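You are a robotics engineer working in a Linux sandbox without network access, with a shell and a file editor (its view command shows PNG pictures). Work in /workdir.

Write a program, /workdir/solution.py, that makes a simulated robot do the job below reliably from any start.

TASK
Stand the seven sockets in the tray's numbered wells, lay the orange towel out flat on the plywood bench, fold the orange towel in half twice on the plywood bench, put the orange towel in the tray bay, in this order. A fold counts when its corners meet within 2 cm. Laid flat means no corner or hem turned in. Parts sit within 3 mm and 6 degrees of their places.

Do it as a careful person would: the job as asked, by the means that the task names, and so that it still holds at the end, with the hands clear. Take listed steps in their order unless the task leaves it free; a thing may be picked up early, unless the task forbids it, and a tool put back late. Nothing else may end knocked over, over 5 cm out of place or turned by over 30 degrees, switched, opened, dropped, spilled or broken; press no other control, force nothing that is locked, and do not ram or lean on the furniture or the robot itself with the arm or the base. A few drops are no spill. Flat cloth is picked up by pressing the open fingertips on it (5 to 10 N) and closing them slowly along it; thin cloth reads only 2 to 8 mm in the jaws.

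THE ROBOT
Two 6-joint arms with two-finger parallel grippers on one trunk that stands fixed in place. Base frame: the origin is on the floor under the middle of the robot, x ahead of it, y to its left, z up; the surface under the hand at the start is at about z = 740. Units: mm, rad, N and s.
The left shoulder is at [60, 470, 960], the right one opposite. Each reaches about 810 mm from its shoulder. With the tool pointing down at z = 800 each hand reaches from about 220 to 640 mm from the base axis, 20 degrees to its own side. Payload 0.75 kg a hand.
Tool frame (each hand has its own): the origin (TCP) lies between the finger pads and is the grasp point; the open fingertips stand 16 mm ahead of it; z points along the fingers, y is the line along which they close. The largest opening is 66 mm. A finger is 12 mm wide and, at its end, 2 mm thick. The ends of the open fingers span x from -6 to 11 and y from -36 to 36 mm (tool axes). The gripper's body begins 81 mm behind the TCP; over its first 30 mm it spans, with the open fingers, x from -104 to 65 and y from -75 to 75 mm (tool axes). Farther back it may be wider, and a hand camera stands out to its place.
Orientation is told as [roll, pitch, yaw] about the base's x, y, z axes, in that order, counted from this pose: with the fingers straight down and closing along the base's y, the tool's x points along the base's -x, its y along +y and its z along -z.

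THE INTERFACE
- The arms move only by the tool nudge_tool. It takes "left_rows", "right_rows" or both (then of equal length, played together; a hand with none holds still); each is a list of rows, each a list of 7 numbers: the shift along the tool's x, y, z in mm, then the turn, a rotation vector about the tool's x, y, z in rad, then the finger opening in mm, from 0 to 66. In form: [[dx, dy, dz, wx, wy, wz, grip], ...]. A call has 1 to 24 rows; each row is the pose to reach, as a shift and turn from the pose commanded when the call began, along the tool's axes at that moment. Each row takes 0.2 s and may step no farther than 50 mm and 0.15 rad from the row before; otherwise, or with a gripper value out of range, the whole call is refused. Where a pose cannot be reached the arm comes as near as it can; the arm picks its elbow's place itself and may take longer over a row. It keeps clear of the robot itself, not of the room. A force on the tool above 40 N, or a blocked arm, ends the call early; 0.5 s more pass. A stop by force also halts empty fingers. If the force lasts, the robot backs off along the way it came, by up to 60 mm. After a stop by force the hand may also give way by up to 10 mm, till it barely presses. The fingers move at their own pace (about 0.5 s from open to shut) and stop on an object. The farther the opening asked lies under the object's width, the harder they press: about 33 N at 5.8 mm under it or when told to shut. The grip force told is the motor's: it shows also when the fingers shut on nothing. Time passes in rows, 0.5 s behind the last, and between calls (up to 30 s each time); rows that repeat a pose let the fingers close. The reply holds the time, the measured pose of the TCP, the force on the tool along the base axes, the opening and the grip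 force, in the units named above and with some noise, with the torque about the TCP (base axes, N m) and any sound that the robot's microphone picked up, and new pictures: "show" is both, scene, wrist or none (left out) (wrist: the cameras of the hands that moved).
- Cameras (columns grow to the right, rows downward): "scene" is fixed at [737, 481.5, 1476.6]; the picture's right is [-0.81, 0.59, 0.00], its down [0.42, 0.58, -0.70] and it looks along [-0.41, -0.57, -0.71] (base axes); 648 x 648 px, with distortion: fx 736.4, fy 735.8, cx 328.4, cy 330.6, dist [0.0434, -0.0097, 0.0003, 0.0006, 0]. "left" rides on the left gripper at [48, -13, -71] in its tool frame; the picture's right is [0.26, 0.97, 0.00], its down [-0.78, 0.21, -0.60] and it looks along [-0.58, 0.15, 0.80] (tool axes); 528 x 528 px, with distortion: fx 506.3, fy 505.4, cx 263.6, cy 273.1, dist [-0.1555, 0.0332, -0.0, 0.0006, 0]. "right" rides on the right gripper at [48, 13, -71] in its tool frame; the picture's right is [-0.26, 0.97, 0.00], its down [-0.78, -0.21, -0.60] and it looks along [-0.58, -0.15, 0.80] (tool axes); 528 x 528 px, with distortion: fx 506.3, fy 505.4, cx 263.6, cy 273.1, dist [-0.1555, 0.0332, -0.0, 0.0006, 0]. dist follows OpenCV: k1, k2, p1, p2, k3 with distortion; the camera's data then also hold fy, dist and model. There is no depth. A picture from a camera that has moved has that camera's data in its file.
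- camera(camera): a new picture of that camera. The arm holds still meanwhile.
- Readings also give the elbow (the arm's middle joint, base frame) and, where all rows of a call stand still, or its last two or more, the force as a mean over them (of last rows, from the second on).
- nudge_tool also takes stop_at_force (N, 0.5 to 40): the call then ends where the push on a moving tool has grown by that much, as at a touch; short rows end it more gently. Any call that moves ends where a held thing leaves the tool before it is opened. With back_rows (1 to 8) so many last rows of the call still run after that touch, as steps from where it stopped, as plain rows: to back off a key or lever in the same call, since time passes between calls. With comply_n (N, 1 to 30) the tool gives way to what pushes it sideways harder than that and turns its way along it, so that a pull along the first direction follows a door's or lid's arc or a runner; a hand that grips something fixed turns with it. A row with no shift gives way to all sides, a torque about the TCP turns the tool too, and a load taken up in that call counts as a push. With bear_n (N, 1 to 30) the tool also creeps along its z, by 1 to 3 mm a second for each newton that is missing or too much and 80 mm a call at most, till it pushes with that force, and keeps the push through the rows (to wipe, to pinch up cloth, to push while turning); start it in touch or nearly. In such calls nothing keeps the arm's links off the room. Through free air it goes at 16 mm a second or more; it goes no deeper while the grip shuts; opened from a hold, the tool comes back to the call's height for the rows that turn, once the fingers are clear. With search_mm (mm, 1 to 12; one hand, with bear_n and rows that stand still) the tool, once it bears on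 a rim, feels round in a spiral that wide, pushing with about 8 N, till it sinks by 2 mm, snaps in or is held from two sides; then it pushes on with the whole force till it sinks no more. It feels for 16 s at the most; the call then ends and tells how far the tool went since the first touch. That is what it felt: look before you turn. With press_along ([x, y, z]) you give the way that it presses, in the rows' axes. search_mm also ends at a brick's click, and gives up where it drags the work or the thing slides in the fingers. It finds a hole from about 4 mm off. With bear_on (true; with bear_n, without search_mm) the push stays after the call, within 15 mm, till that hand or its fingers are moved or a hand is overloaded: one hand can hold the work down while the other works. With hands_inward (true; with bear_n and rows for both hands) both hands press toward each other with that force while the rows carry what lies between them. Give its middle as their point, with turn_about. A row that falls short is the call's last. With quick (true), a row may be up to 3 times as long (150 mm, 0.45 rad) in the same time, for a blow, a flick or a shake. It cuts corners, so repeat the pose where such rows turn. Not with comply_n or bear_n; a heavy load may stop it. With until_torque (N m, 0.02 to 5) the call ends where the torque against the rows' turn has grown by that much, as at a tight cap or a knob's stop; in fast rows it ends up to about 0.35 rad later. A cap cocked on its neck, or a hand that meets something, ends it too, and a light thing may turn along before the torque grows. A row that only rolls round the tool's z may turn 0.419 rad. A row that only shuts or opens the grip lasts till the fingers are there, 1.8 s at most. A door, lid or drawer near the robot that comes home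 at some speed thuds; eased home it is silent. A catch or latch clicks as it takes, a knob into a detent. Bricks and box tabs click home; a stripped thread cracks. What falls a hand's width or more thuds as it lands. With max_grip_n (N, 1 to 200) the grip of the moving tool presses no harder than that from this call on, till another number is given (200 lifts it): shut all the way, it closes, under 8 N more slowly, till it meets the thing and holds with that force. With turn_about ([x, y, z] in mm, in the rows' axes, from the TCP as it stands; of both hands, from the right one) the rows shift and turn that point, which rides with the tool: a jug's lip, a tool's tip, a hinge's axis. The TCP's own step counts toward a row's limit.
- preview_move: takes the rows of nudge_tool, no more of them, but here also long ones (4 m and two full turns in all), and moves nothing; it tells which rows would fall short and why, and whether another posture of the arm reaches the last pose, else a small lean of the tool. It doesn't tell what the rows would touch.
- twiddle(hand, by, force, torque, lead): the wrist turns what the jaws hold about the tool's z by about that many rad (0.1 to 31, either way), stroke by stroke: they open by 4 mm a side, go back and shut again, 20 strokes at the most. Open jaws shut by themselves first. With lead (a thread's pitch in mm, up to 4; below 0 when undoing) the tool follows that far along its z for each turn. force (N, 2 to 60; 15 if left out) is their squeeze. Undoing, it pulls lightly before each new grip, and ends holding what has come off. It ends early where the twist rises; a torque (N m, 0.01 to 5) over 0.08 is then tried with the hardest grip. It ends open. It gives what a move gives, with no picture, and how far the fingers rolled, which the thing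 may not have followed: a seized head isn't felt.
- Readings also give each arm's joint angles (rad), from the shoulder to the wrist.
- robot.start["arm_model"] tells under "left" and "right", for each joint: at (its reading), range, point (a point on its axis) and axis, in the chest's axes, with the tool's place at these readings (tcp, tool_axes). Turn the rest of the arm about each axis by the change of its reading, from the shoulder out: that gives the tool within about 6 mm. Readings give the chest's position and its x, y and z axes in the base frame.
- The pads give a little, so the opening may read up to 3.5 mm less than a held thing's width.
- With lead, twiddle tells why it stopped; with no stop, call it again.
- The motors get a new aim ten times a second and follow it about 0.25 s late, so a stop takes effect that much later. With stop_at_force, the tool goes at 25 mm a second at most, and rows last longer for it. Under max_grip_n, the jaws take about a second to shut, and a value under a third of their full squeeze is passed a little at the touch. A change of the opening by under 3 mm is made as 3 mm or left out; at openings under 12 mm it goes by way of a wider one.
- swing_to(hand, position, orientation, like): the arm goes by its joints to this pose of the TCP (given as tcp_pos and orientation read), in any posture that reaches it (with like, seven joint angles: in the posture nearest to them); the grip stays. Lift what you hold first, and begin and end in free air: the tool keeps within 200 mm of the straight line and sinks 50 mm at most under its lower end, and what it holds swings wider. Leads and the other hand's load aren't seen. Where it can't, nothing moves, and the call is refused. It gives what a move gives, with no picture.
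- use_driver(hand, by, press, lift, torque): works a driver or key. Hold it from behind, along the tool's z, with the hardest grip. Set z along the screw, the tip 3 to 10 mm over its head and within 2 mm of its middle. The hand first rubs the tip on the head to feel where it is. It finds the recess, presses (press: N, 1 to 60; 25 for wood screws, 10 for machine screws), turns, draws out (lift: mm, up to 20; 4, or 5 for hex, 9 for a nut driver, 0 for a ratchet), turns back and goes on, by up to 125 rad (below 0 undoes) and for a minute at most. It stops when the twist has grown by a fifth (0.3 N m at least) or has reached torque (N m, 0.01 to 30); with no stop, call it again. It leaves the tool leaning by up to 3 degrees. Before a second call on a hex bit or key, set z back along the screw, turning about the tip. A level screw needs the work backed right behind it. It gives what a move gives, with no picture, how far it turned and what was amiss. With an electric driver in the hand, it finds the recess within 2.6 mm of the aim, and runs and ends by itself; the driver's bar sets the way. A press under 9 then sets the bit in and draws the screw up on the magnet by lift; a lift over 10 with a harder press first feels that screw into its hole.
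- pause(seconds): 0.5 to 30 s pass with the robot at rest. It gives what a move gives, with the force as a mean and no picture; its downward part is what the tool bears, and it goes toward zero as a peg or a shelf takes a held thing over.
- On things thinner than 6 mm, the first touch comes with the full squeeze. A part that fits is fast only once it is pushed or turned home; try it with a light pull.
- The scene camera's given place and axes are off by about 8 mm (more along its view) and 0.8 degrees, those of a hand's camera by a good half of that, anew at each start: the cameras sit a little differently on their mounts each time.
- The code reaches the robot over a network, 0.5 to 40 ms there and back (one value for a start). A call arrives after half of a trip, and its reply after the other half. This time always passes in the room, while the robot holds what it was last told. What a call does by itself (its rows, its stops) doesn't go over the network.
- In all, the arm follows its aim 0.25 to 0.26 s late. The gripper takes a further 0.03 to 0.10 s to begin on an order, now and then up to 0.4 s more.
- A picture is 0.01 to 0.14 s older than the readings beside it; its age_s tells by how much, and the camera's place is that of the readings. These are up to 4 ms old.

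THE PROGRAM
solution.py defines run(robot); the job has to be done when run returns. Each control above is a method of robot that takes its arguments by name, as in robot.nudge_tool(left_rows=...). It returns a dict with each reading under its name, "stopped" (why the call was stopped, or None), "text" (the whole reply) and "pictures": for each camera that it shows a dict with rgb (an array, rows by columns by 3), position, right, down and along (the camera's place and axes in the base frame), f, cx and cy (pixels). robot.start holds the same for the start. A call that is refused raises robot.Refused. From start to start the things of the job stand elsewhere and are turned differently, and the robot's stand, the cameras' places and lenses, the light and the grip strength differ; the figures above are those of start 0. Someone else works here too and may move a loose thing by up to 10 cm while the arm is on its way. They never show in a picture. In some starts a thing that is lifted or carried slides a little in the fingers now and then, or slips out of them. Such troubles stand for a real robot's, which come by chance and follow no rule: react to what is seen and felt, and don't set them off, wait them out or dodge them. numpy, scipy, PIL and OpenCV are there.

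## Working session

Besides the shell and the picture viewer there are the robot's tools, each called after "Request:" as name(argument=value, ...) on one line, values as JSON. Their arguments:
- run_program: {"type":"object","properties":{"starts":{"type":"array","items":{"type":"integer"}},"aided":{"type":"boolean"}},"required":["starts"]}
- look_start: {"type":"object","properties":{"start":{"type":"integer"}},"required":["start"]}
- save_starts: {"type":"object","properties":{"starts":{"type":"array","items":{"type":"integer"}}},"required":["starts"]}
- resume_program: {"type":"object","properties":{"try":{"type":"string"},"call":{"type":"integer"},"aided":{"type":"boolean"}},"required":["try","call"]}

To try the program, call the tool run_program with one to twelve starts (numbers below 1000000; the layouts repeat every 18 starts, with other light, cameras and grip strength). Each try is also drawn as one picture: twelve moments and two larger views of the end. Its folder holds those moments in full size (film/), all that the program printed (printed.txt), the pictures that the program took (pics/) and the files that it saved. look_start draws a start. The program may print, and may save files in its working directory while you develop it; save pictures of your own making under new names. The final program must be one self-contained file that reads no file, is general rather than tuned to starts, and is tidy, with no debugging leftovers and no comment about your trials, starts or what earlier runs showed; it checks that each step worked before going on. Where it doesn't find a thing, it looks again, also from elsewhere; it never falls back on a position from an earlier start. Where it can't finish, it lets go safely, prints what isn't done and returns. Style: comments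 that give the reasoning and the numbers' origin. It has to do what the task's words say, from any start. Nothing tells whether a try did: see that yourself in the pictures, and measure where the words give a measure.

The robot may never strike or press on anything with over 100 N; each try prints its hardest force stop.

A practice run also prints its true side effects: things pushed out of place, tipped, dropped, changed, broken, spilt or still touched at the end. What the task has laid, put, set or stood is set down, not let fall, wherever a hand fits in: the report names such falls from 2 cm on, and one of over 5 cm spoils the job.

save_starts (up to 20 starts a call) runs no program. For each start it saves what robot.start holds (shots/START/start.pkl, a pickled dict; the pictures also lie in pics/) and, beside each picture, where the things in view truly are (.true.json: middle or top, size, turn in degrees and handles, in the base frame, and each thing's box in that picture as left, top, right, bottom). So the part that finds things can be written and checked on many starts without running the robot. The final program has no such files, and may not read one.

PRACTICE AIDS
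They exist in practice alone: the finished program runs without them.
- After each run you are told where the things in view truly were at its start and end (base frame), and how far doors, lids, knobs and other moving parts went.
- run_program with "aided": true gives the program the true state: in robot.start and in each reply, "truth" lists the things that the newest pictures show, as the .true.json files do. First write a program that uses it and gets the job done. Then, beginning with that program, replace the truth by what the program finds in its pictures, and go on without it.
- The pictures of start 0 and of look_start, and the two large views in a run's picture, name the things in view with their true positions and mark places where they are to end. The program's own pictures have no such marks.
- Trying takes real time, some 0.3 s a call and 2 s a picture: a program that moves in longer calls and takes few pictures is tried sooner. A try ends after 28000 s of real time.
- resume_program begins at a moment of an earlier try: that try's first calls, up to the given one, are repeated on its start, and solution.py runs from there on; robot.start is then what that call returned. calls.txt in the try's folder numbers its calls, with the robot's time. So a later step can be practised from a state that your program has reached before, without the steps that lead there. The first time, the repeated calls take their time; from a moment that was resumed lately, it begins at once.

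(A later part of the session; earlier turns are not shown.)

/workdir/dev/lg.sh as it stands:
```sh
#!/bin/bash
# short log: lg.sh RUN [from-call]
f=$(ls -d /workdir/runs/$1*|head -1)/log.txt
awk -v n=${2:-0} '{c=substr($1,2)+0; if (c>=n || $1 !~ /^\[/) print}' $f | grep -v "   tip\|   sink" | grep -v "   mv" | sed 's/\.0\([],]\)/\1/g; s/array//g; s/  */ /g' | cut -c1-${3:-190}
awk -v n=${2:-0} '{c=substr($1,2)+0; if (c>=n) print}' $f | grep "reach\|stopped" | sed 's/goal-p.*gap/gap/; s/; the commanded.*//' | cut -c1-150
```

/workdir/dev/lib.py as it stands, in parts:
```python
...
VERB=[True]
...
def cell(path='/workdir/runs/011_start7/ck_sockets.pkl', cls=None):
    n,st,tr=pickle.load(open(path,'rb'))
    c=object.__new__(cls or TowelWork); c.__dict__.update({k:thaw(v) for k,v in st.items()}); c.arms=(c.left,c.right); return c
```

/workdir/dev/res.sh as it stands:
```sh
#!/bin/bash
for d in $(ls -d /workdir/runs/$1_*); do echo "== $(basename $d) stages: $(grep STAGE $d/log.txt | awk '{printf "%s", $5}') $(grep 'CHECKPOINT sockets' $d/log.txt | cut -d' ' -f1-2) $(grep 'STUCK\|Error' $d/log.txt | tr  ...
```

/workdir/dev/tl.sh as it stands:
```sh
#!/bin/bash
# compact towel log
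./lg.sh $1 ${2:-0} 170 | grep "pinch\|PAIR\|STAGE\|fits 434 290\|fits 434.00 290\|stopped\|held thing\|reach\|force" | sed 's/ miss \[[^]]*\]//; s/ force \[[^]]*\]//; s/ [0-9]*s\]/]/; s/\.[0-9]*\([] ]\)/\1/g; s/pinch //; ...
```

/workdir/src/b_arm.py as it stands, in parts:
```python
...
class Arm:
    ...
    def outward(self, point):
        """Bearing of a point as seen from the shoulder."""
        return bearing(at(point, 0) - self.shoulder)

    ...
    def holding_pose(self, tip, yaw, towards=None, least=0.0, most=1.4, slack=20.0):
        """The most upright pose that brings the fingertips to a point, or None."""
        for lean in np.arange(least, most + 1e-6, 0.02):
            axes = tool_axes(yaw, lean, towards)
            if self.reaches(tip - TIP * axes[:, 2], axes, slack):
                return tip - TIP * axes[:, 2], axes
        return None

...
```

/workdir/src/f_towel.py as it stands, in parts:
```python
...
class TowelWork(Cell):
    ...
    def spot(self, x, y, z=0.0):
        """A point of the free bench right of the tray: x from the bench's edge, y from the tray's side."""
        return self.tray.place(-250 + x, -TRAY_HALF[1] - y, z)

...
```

View /tmp/o.png

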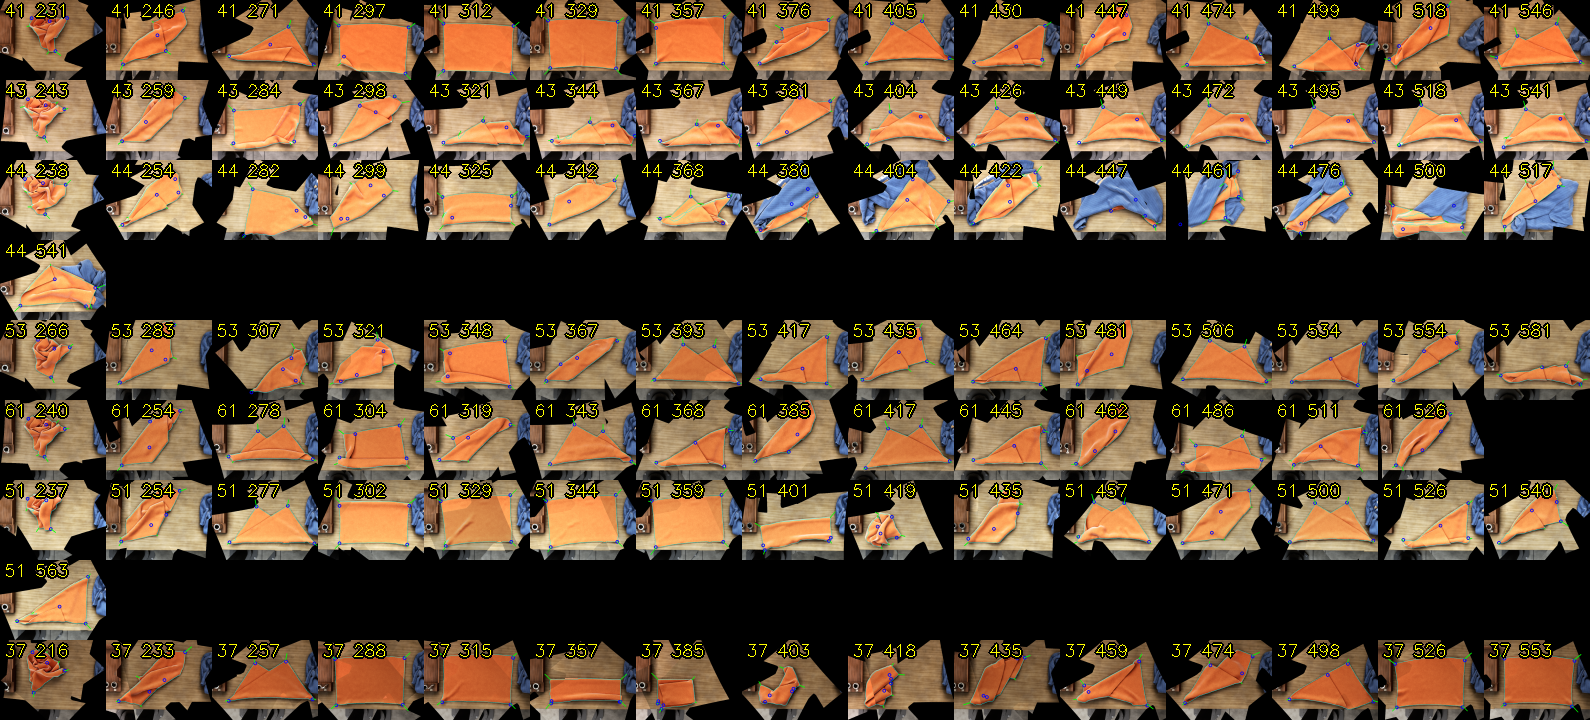

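```bash
cd /workdir/dev; python3 sc.py -n 5 042_start41:0-480 042_start43:0-430 042_start44:0-370;  for s in 41 43 44; do ./tl.sh 042_start$s 200 330 | head -9; done
```

```text
[231] STAGE 0 0 0
[237] R tip [ 393 -215 738] lean 0 GAP 4.60 | [246] STAGE 0 0 0
[246] PAIR 0 [298 8 740 ] [ 629 -366 740 ] | [252] L tip [317 0 738] lean 0 GAP 5.10 | [258] R tip [ 611 -355 740] lean 0 GAP 3.90 | [271] STAGE 0 0 0
[271] PAIR 0 [348 11 740 ] [ 529 -365 740 ] | [277] L tip [350 -6 739 ] lean 0 GAP 3.20 | [282] R tip [ 509 -354 740] lean 0 GAP 3.70 | [297] fits 434 290 [-21 -2 2 -53] 26 0.95 | [297] STAGE 0 0 0
[312] fits 434 290 [-9 4 3 3] 8 1.01 | [312] STAGE 0 0 0
[329] fits 434 290 [-23 0 -0 5] 17 0.99 | [329] STAGE 0 0 0
[329] fits 434 290 [-23 0 -0 5] 17 0.99 | [337] L tip [298 -28 738] lean 0 GAP 3.70 | [342] R tip [ 284 -404 738] lean 0 GAP 5.30 | [357] fits 434 290 [ -9 1 4 -36] 14 0.92 | [357] STAGE 0 0 0
[365] R tip [ 579 -424 737] lean 0 GAP 3.50 | [376] STAGE 0 0 0
[376] PAIR 0 [300 10 740 ] [ 572 -427 740 ] | [383] L tip [313 -7 738] lean 0 GAP 2.30 | [390] R tip [ 559 -416 737] lean 0 GAP 3.00 | [405] STAGE 0 0 0
[243] STAGE 0 0 0
[248] R tip [ 358 -295 738] lean 0 GAP 4.00 | [259] STAGE 0 0 0
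[259] PAIR 0 [ 319 -134 740 ] [ 604 -344 740 ] | [265] L tip [ 334 -150 741] lean 0 GAP 5.30 | [270] R tip [ 583 -348 738] lean 0 GAP 6.80 | [284] STAGE 0 0 0
[289] R tip [ 534 -569 737] lean 0 GAP 5.00 | [298] STAGE 0 0 0
[298] PAIR 0 [ 292 -138 740 ] [ 561 -559 740 ] | [304] L tip [ 312 -155 741] lean 0 GAP 2.50 | [309] R tip [ 555 -540 737] lean 0 GAP 4.00 | [321] STAGE 0 0 0
[321] PAIR 0 [ 302 -159 740 ] [ 297 -652 740 ] | [327] L tip [ 317 -178 741] lean 0 GAP 2.80 | [332] R tip [ 314 -638 742] lean 0 GAP 7.10 | [344] STAGE 0 0 0
[344] PAIR 0 [ 320 -171 740 ] [ 299 -667 740 ] | [350] L tip [ 327 -193 742] lean 0 GAP 4.30 | [355] R tip [ 316 -654 742] lean 0 GAP 6.20 | [367] STAGE 0 0 0
[372] R tip [ 303 -198 738] lean 0 GAP 2.50 | [381] STAGE 0 0 0
[381] PAIR 0 [ 293 -131 740 ] [ 566 -586 740 ] | [387] L tip [ 309 -152 741] lean 0 GAP 2.50 | [392] R tip [ 549 -574 737] lean 0 GAP 2.20 | [404] STAGE 0 0 0
[238] STAGE 0 0 0
[245] R tip [ 535 -327 740] lean 0 GAP 7.50 | [254] STAGE 0 0 0
[254] PAIR 0 [296 -28 740 ] [ 649 -340 740 ] | [261] L tip [312 -47 738] lean 0 GAP 4.40 | [266] R tip [ 631 -340 743] lean 0 GAP 8.60 | [282] STAGE 0 0 0
[288] R tip [ 313 -547 740] lean 0 GAP 4.60 | [299] STAGE 0 0 0
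[299] PAIR 0 [279 -32 740 ] [ 513 -398 740 ] | [305] L tip [301 -39 738] lean 0 GAP 6.20 | [310] R tip [ 515 -378 740] lean 0 GAP 3.10 | [325] STAGE 0 0 0
[333] R tip [ 466 -469 740] lean 0 GAP 2.20 | [342] STAGE 0 0 0
[342] PAIR 0 [300 -50 740 ] [ 599 -280 740 ] | [349] L tip [315 -70 739] lean 0 GAP 2.60 | [354] R tip [ 586 -289 744] lean 0 GAP 6.40 | [368] STAGE 0 0 0
[373] R tip [ 461 -508 747 ] lean 0 GAP 7.70 | [380] STAGE 0 0 0
[380] PAIR 0 [257 -34 740 ] [ 343 -331 740 ] | [386] L tip [267 -56 741] lean 0 GAP 4.00 | [391] R tip [ 360 -323 739] lean 0 GAP 6.20 | [404] STAGE 0 0 0
```

View /tmp/o.png

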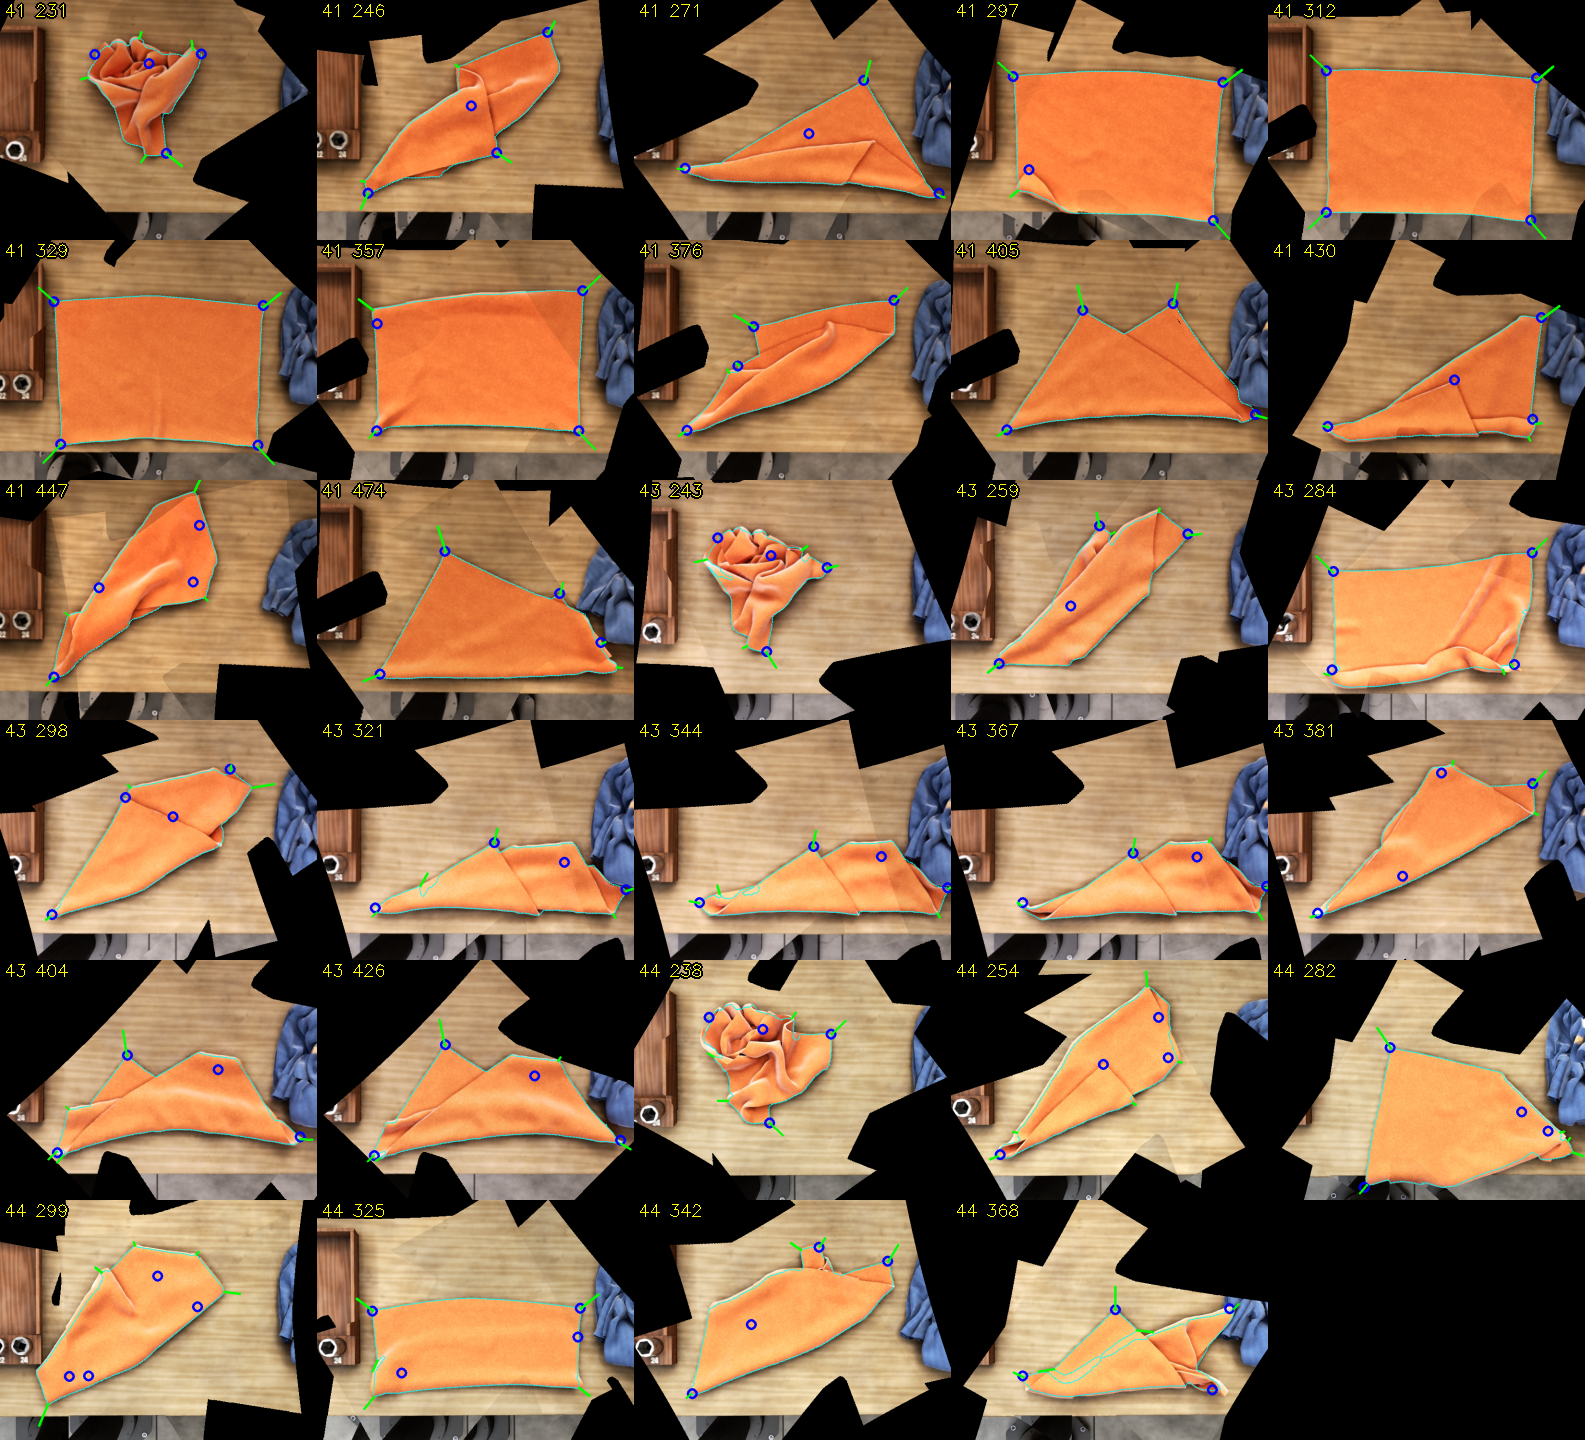

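```bash
cd /workdir/dev; python3 sc.py -n 7 042_start53:0-600 042_start61:0-600 042_start51:0-600 042_start37:400-600 042_start38:420-600  042_start47:410-600 042_start49:420-600; python3 -c "
import cv2; print(cv2.imread('/tmp/o.png').shape)"
```

```text
(1881, 1582, 3)
```

View /tmp/o.png

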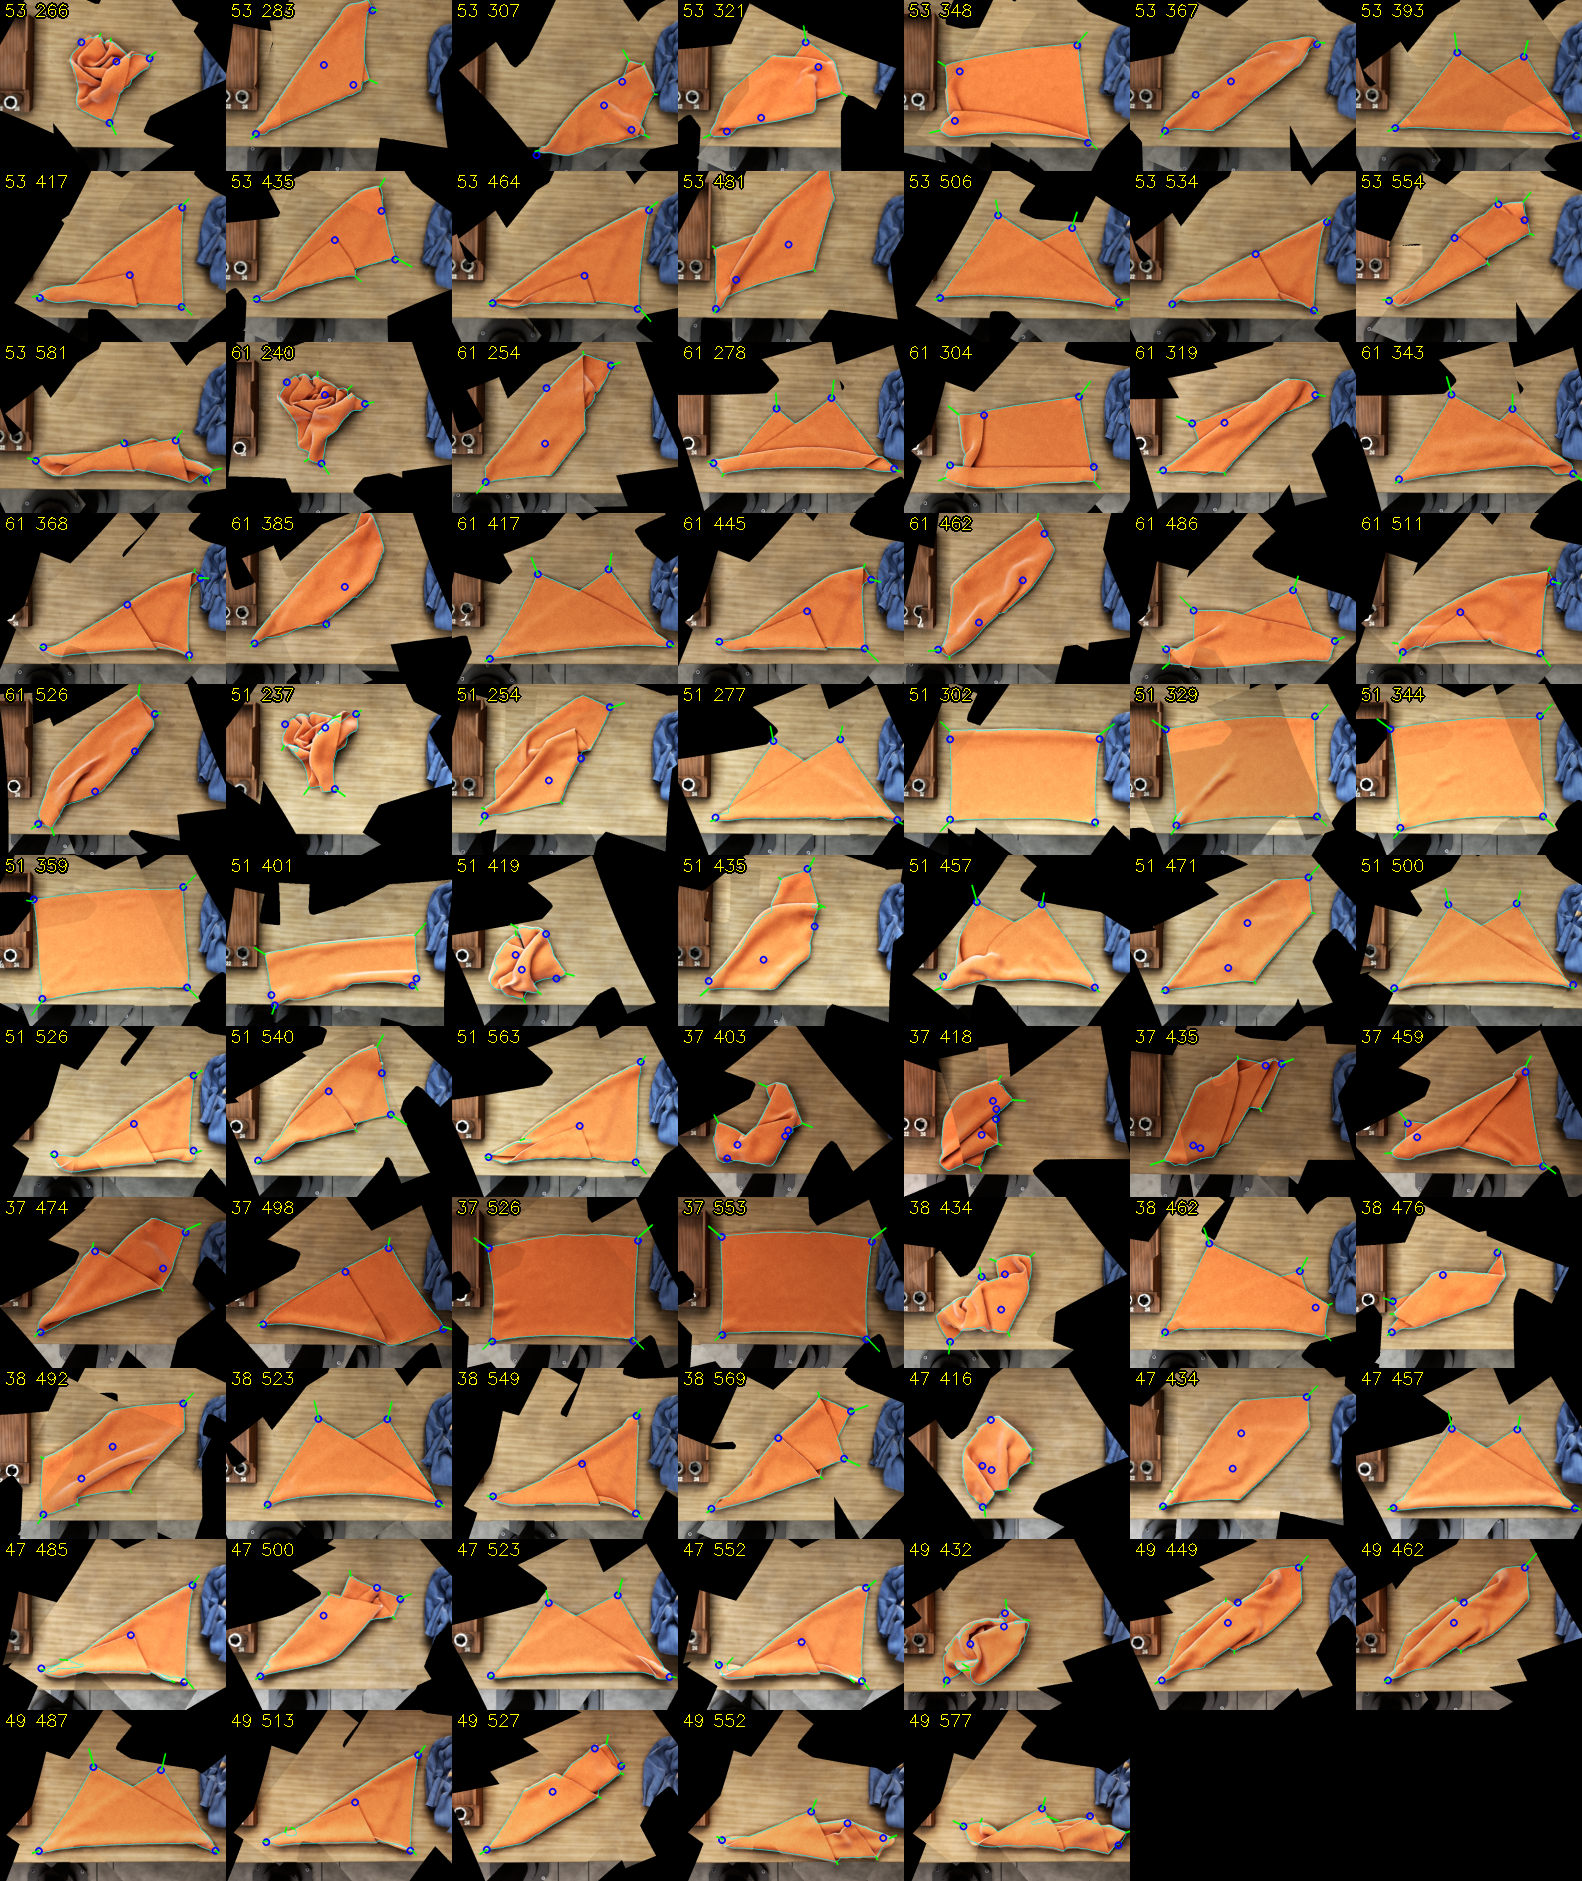

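```bash
cd /workdir/dev; cat > q10.py <<'E'
from lib import *
VERB[0]=False
for r in ('042_start43','042_start49','042_start47','042_start39','042_start53','042_start41','042_start37'):
    c=cell(f'/workdir/runs/{r}/ck_sockets.pkl'); L=c.left; out=[]
    for y in (44,30):
      for z in (10,60,120,200,260,320):
        out.append(next((x for x in range(500,-50,-5) if L.holding_pose(c.spot(x,y,z),-np.pi/2,L.outward(c.spot(x,y)),most=1.7,slack=10)),None))
    print(r,c.tray.pos[:2].round(),out)
E
python3 q10.py; awk '{c=substr($1,2)+0; if (c>=290 && c<=300) print}' ../runs/042_start61/log.txt | cut -c1-150 | grep "mv l\|TOWEL"; for s in 37 38 39 47 48 49 51; do echo $s; grep "TOWEL f1\|corners\|TOWEL flat" ../runs/042_start$s/log.txt | head -7| sed 's/\.00//g; s/, /,/g; s/TOWEL //; s/ open [0-9.]*//;s/ [0-9]*s\]/]/' | cut -c1-140; done
```

```text
042_start43 [503.  20.] [175, 225, 270, 280, 275, 270, 200, 245, 285, 300, 300, 285]
042_start49 [504.  77.] [260, 300, 335, 340, 340, 335, 275, 315, 350, 355, 355, 350]
042_start47 [551. 126.] [270, 305, 340, 350, 350, 340, 285, 320, 350, 360, 355, 350]
042_start39 [504. 122.] [310, 350, 380, 390, 390, 380, 325, 360, 395, 405, 400, 395]
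042_start53 [558. 172.] [310, 340, 370, 385, 385, 380, 320, 355, 380, 395, 395, 390]
042_start41 [505. 169.] [355, 390, 420, 435, 435, 425, 370, 400, 430, 445, 445, 440]
042_start37 [505. 220.] [400, 430, 450, 460, 460, 455, 410, 440, 465, 470, 465, 460]
[291 462s]    mv l tip [ 345.  -171.6  815.5] goal-p [ 1.8 -1.3 14.4] rot [-0.9 -0.6  0.2] F [ 2.  -4.6 -2.1] gap 3.80  
[292 467s]    mv l tip [ 452.3 -168.1 1073.6] goal-p [ 0.3  0.4 16.1] rot [-0.6 -1.3  0. ] F [ 4.1 -7.6  0.9] gap 3.80  
[293 467s] TOWEL hang [[481.0, -518.0, 822.0], [444.0, -504.0, 1083.0], [449.0, -153.0, 1060.0], [534.0, -237.0, 890.0]] open 0.25 top 1102.00 sides [
[294 471s]    mv l tip [ 315.6 -171.1  761.4] goal-p [ -0.8   4.  -11.2] rot [1.  0.5 0.3] F [ 1.  -2.6  0.7] gap 3.80  
[295 471s] TOWEL laid [[539.0, -542.0, 743.0], [310.0, -584.0, 755.0], [312.0, -162.0, 754.0], [484.0, -265.0, 749.0]] open 0.65 top 787.00 sides [233
[296 473s]    mv l tip [ 314.5 -168.7  754.1] goal-p [ 0.3  1.7 -4. ] rot [0.4 0.1 0.2] F [ 0.9 -2.   0.3] gap 29.80  
[297 474s]    mv l tip [ 311.7 -162.7  801.2] goal-p [ 2.8 -3.9 18.7] rot [-1.2 -0.5  0.3] F [ 0.6  0.1 -1.6] gap 29.80  
[298 478s]    mv l tip [ 334.5  400.4 1011.1] goal-p [-0.8 -2.   3.5] rot [ 1.3 -0.1  0.1] F [ 1.7 -0.5  0.7] gap 65.90  
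37
[316] flat [[335,461,3],[42,449,3],[51,22,18],[335,25,6]] top 758 tips [[264,11,346],[86,476,270]] [66.0,66.0]
[330] f1 pinched [[331,461,3],[59,441,5],[76,31,13],[337,26,6]] top 759 tips [[84,45,2],[77,423,4]] [7.8,7.5]
[339] f1 drawn [[69,472,8],[109,471,97],[116,33,91],[67,40,3]] top 850 tips [[121,45,79],[122,449,94]] [6.3,5.4]
[342] corners [[66,41,4],[69,474,4]]
[345] corners [[66,41,4],[69,474,4]]
[347] f1 over [[64,468,9],[88,467,20],[91,28,29],[67,40,3]] top 773 tips [[96,41,17],[101,445,17]] [6.3,5.7]
[350] f1 released [[60,472,5],[60,468,10],[44,41,6],[60,42,3]] top 768 tips [[77,33,71],[74,450,79]] [44.1,43.8]
38
[322] flat [[330,457,3],[44,462,5],[30,42,9],[312,23,13]] top 754 tips [[34,-369,268],[48,98,339]] [66.0,65.5]
[336] f1 pinched [[329,457,3],[67,460,28],[52,55,6],[310,24,13]] top 768 tips [[67,75,3],[73,436,2]] [3.7,4.4]
[345] f1 drawn [[74,464,7],[123,466,119],[101,36,91],[55,31,3]] top 859 tips [[116,54,88],[121,442,92]] [3.7,3.1]
[348] corners [[53,31,4],[68,462,4]]
[351] corners [[53,31,4],[69,462,4]]
[353] f1 over [[69,461,7],[106,461,41],[62,40,22],[51,35,3]] top 781 tips [[79,51,15],[99,437,15]] [3.7,3.1]
[356] f1 released [[71,466,7],[54,459,6],[34,33,5],[50,31,3]] top 762 tips [[61,42,63],[74,443,80]] [43.7,43.9]
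39
[282] flat [[337,454,3],[46,457,10],[24,37,6],[309,18,6]] top 750 tips [[78,-421,268],[304,419,345]] [65.8,66.0]
[296] f1 pinched [[329,453,3],[73,448,33],[46,48,28],[304,17,6]] top 773 tips [[47,69,2],[70,431,0]] [3.8,3.0]
[305] f1 drawn [[66,452,6],[129,458,126],[123,26,107],[79,19,3]] top 866 tips [[122,49,87],[122,444,93]] [3.1,2.7]
[308] corners [[77,25,4],[62,453,4]]
[311] corners [[77,22,4],[61,454,4]]
[313] f1 over [[67,453,5],[95,455,48],[105,24,37],[79,19,3]] top 788 tips [[103,46,17],[88,441,15]] [3.1,2.7]
[316] f1 released [[70,453,3],[50,457,12],[76,28,11],[75,16,3]] top 774 tips [[88,35,63],[60,443,79]] [44.2,43.7]
47
[311] flat [[339,439,3],[47,454,5],[30,36,22],[313,4,5]] top 762 tips [[29,-413,275],[217,412,352]] [65.9,65.9]
[326] f1 pinched [[332,441,3],[76,447,27],[53,44,16],[313,7,5]] top 767 tips [[61,57,2],[79,429,0]] [7.3,3.6]
[335] f1 drawn [[72,463,9],[118,462,120],[118,41,108],[71,29,3]] top 860 tips [[123,50,90],[121,444,93]] [3.8,3.1]
[338] corners [[72,32,4],[73,462,4]]
[341] corners [[72,32,4],[73,468,4]]
[343] f1 over [[70,460,7],[101,458,38],[97,36,36],[58,35,3]] top 778 tips [[102,44,17],[101,440,12]] [4.0,3.1]
[346] f1 released [[81,466,7],[58,458,3],[2,54,8],[29,36,3]] top 772 tips [[81,37,65],[77,443,81]] [43.7,44.1]
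48
[336] flat [[345,455,3],[54,462,4],[29,40,6],[317,19,8]] top 748 tips [[81,-419,270],[256,130,336]] [65.9,65.9]
[351] f1 pinched [[340,454,3],[72,459,8],[58,45,27],[314,18,8]] top 767 tips [[60,71,3],[78,439,1]] [3.8,6.9]
[360] f1 drawn [[69,467,11],[122,462,99],[122,24,111],[48,35,3]] top 851 tips [[121,50,89],[125,442,93]] [3.8,4.2]
[363] corners [[49,36,4],[61,460,4]]
[366] corners [[49,35,4],[62,460,4]]
[368] f1 over [[72,468,10],[85,457,19],[80,24,40],[46,35,3]] top 780 tips [[77,48,16],[89,437,13]] [3.8,4.2]
[371] f1 released [[66,466,11],[43,450,3],[49,22,13],[45,33,3]] top 757 tips [[58,40,66],[60,440,77]] [44.3,44.1]
49
[324] flat [[330,454,3],[42,449,6],[50,31,18],[338,17,6]] top 759 tips [[80,-469,270],[261,156,348]] [65.9,65.5]
[339] f1 pinched [[326,455,3],[66,443,29],[80,43,25],[334,19,6]] top 769 tips [[84,59,4],[72,426,2]] [4.4,2.9]
[348] f1 drawn [[77,460,7],[123,459,121],[113,32,100],[74,26,3]] top 861 tips [[119,48,80],[125,441,94]] [4.4,2.7]
[351] corners [[73,26,4],[75,457,4]]
[354] corners [[73,27,4],[74,457,4]]
[356] f1 over [[76,460,5],[102,452,43],[98,27,34],[69,28,3]] top 783 tips [[104,41,13],[104,435,16]] [4.4,2.7]
[359] f1 released [[78,461,6],[48,449,3],[38,26,7],[52,27,3]] top 759 tips [[86,35,65],[77,439,83]] [44.5,43.9]
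51
[360] flat [[353,439,3],[60,454,3],[22,32,10],[312,3,3]] top 751 tips [[73,-477,272],[253,104,349]] [66.0,65.7]
[376] f1 pinched [[349,438,3],[87,453,8],[40,40,8],[306,3,3]] top 761 tips [[48,63,6],[85,429,-1]] [4.0,6.8]
[385] f1 drawn [[81,465,8],[122,467,106],[116,30,105],[83,30,5]] top 858 tips [[121,53,105],[121,443,96]] [4.0,5.0]
[388] corners [[82,31,4],[76,460,4]]
[391] corners [[82,31,4],[75,460,4]]
[393] f1 over [[78,462,8],[105,461,24],[106,28,20],[65,42,5]] top 776 tips [[112,52,19],[103,436,15]] [4.0,5.0]
[396] f1 released [[87,463,7],[66,452,3],[65,35,67],[33,41,5]] top 807 tips [[87,46,65],[80,438,83]] [43.7,44.0]
```

```bash
cd /workdir/dev; for s in 37 38 39 47 48 49; do echo $s; awk '/RESULT1/&&!a{a=1} a{print} /RESULT3/{exit}' ../runs/042_start$s/log.txt | grep "TOWEL\|GAP\|f2 goal\|fits 217" | head -13| sed 's/\.00//g; s/, /,/g; s/TOWEL //; s/ open [0-9.]*//;s/ [0-9]*s\]/]/; s/pinch.*lean/lean/' | cut -c1-130; done
```

```text
37
[358] RESULT1 [[60,472,5],[60,468,10],[44,41,6],[60,42,3]] top 768 tips [[77,-325,269],[164,116,343]] [66.0,65.7]
[372] lean 0.19 force [-2.5 -3.  14.4] GAP 9.60
[373] f2 pinched [[77,473,15],[69,473,14],[46,44,5],[61,44,3]] top 770 tips [[77,-322,270],[129,445,6]] [66.0,9.6]
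[373] f2 goal [[49,40,0],[67,471,0],[199,474,0],[195,33,0],[129,445,0],[103,78,0]]
[377] f2 over [[63,90,51],[15,88,33],[45,41,6],[61,42,3]] top 795 tips [[77,-322,270],[104,77,19]] [66.0,9.3]
[380] f2 released [[34,80,13],[11,68,3],[44,44,5],[59,47,3]] top 775 tips [[77,-322,270],[100,79,69]] [66.0,30.0]
[385] fits 217 145 [-7.1 -3.1 -4.6 37.4] 18.24 1.19
[386] RESULT2 [[34,80,13],[11,68,3],[44,44,5],[59,47,3]] top 775 tips [[174,63,347],[85,473,268]] [66.0,66.0]
[397] lean 0 force [0.2 0.6 9.3] GAP 8.40
[403] fits 217 145 [ 34.6 -69.5  38.2  -9.7] 52.24 0.99
[408] lean 0 force [-0.3  1.5  8. ] GAP 8.40
[418] fits 217 145 [  2.9 -31.4   2.4  -5.1] 39.24 1.09
[424] lean 0 force [-1.  -0.3  7.1] GAP 4.50
38
[364] RESULT1 [[71,466,7],[54,459,6],[34,33,5],[50,31,3]] top 762 tips [[34,-371,264],[170,115,338]] [65.6,65.8]
[379] lean 0.19 force [-0.2 -2.8 10.4] GAP 8.20
[380] f2 pinched [[85,466,8],[57,468,14],[33,42,5],[51,39,3]] top 763 tips [[34,-372,265],[115,438,3]] [65.6,8.2]
[380] f2 goal [[34,33,0],[53,460,0],[202,461,0],[183,23,0],[115,438,0],[88,71,0]]
[384] f2 over [[57,98,32],[30,99,42],[33,40,4],[51,38,3]] top 794 tips [[34,-372,265],[89,73,20]] [65.6,8.2]
[387] f2 released [[41,46,22],[18,38,5],[32,41,3],[51,39,3]] top 779 tips [[34,-372,265],[86,74,70]] [65.6,29.6]
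[389] fits 217 145 [-6.4  5.7 -3.2 18.8] 8.51 1.13
[390] RESULT2 [[41,46,22],[18,38,5],[32,41,3],[51,39,3]] top 779 tips [[34,-372,265],[110,138,326]] [65.6,65.5]
[401] lean 0.34 force [-1.   3.4 11.8] GAP 9.40
[402] st pinched [[55,65,46],[33,38,16],[48,44,12],[63,50,10]] top 786 tips [[100,74,11],[30,422,270]] [9.4,65.5]
[406] st over [[227,-213,66],[200,-245,59],[224,-254,51],[249,-250,24]] top 806 tips [[275,-226,35],[30,422,270]] [8.3,65.5]
[409] st released [[215,-250,31],[191,-259,17],[206,-265,13],[219,-260,11]] top 790 tips [[274,-228,85],[30,422,270]] [40.3,65.5]
[411] fits 217 145 [-1.4  7.9  5.3  5.8] 10.61 1.15
39
[326] RESULT1 [[70,453,3],[50,457,12],[76,28,11],[75,16,3]] top 774 tips [[83,-427,270],[120,413,343]] [66.0,65.7]
[339] lean 0.19 force [ 1.1 -3.4 10.6] GAP 10.90
[340] f2 pinched [[79,449,13],[63,462,22],[75,36,11],[74,24,3]] top 774 tips [[83,-427,270],[116,434,2]] [66.0,10.9]
[340] f2 goal [[75,18,0],[50,459,0],[196,457,0],[208,22,0],[116,434,0],[126,61,0]]
[344] f2 over [[82,66,27],[62,58,45],[68,31,11],[75,23,3]] top 804 tips [[83,-427,270],[124,63,18]] [66.0,10.8]
[347] f2 released [[82,59,20],[63,27,16],[66,32,10],[75,23,3]] top 790 tips [[83,-427,270],[122,63,73]] [66.0,30.6]
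[351] fits 217 145 [-0.2  3.5 -2.2  2.8] 10.14 1.08
[352] RESULT2 [[82,59,20],[63,27,16],[66,32,10],[75,23,3]] top 790 tips [[83,-427,270],[140,69,341]] [66.0,66.0]
[363] lean 0.40 force [-2.   3.4 11.3] GAP 7.80
[372] fits 217 145 [-2.3  5.1 -5.8 -2.8] 10.50 1.07
[373] RESULT3 [[80,61,20],[64,29,14],[63,33,8],[75,29,3]] top 783 tips [[78,-418,271],[79,228,340]] [66.0,66.0]
47
[352] RESULT1 [[81,466,7],[58,458,3],[2,53,8],[29,36,3]] top 772 tips [[36,-418,272],[157,431,350]] [65.7,65.9]
[363] lean 0.19 force [ 1.6 -4.2 10.4] GAP 10.30
[364] f2 pinched [[90,450,4],[66,461,3],[3,53,8],[30,36,3]] top 773 tips [[34,-419,272],[127,438,3]] [65.7,10.3]
[364] f2 goal [[9,45,0],[62,461,0],[214,457,0],[149,17,0],[127,438,0],[70,77,0]]
[368] f2 over [[36,93,21],[14,104,34],[1,48,8],[30,35,3]] top 797 tips [[34,-419,272],[71,77,21]] [65.7,7.6]
[371] f2 released [[23,71,21],[-4,50,12],[-2,51,4],[30,37,3]] top 779 tips [[34,-419,272],[67,78,74]] [65.7,30.2]
[375] fits 217 145 [ -4.9 -15.1  -0.6  14. ] 14.75 1.08
[376] RESULT2 [[23,71,21],[-4,50,12],[-2,51,4],[30,37,3]] top 779 tips [[34,-419,272],[37,252,351]] [65.7,65.9]
[387] lean 0.34 force [ 1.  -0.8 12.1] GAP 9.90
[388] st pinched [[31,82,21],[7,63,31],[8,56,14],[54,62,3]] top 785 tips [[79,79,8],[29,374,270]] [9.9,65.9]
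[392] st over [[228,-221,33],[212,-249,56],[210,-255,43],[258,-247,21]] top 804 tips [[275,-228,28],[29,374,270]] [9.2,65.9]
[395] st released [[215,-228,27],[196,-257,23],[191,-256,15],[221,-263,11]] top 789 tips [[272,-231,71],[29,374,271]] [40.3,65.9]
[397] fits 217 145 [-1.3 10.5  0.8 11. ] 9.63 1.16
48
[379] RESULT1 [[66,466,11],[43,450,3],[49,22,13],[45,33,3]] top 757 tips [[81,-417,272],[151,55,340]] [65.9,65.9]
[389] lean 0.19 force [-1.4 -4.2 10.8] GAP 6.10
[390] f2 pinched [[71,435,5],[60,451,13],[49,23,12],[45,33,3]] top 761 tips [[80,-417,271],[96,430,4]] [65.9,6.1]
[390] f2 goal [[48,22,0],[43,451,0],[198,463,0],[193,26,0],[96,430,0],[90,62,0]]
[394] f2 over [[63,71,27],[48,74,43],[50,22,12],[45,32,3]] top 784 tips [[80,-418,272],[89,66,20]] [65.9,5.9]
[397] f2 released [[59,47,34],[42,29,20],[45,31,9],[41,41,3]] top 792 tips [[80,-417,272],[85,65,72]] [65.9,30.4]
[401] fits 217 145 [ 3.9  2.6 -2.7  2.9] 4.05 1.06
[402] RESULT2 [[60,37,21],[42,29,21],[45,31,9],[41,41,3]] top 778 tips [[80,-418,272],[153,50,338]] [65.9,65.9]
[413] lean 0.35 force [-1.2  3.6 11.4] GAP 10.30
[414] st pinched [[81,59,47],[67,54,54],[69,38,37],[61,37,6]] top 794 tips [[114,66,9],[73,381,272]] [10.3,65.9]
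[418] st over [[245,-221,70],[229,-223,77],[229,-236,67],[230,-262,26]] top 817 tips [[274,-227,31],[74,381,273]] [8.8,65.9]
[421] st released [[223,-261,29],[212,-272,25],[218,-280,16],[216,-268,11]] top 790 tips [[274,-229,82],[74,381,273]] [39.5,65.9]
[425] fits 217 145 [ 13.8   4.6   5.8 -11.1] 7.63 1.10
49
[365] RESULT1 [[78,461,6],[48,449,3],[38,26,7],[52,27,3]] top 759 tips [[84,-470,268],[123,64,350]] [65.9,65.7]
[375] lean 0.19 force [ 0.9 -4.2 11.2] GAP 9.70
[376] f2 pinched [[85,448,11],[61,453,25],[37,32,7],[51,33,3]] top 770 tips [[82,-470,268],[113,433,4]] [65.9,9.7]
[376] f2 goal [[39,27,0],[51,453,0],[209,461,0],[183,22,0],[113,433,0],[92,65,0]]
[380] f2 over [[63,81,28],[36,78,43],[38,30,7],[52,32,3]] top 793 tips [[82,-470,268],[92,67,19]] [65.9,8.4]
[383] f2 released [[56,38,23],[31,26,15],[38,30,6],[52,32,3]] top 781 tips [[82,-470,268],[90,66,75]] [65.9,30.4]
[387] fits 217 145 [-0.6  8.5  1.3  6. ] 7.23 1.10
[388] RESULT2 [[56,38,23],[31,26,15],[38,30,6],[52,32,3]] top 781 tips [[82,-470,268],[27,247,354]] [65.9,65.9]
[401] lean 0.34 force [-0.9  3.7 11.2] GAP 11.10
[402] st pinched [[65,48,35],[38,34,37],[42,33,19],[61,32,3]] top 781 tips [[105,57,9],[75,326,268]] [11.1,65.9]
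[406] st over [[240,-223,66],[212,-235,72],[217,-240,58],[233,-249,43]] top 812 tips [[278,-225,38],[75,326,269]] [8.0,65.9]
[409] st released [[226,-245,29],[197,-258,19],[207,-264,15],[222,-261,11]] top 791 tips [[275,-228,83],[75,326,269]] [40.1,65.9]
[411] fits 217 145 [-5.3 13.7  1.8 15.5] 11.90 1.16
```

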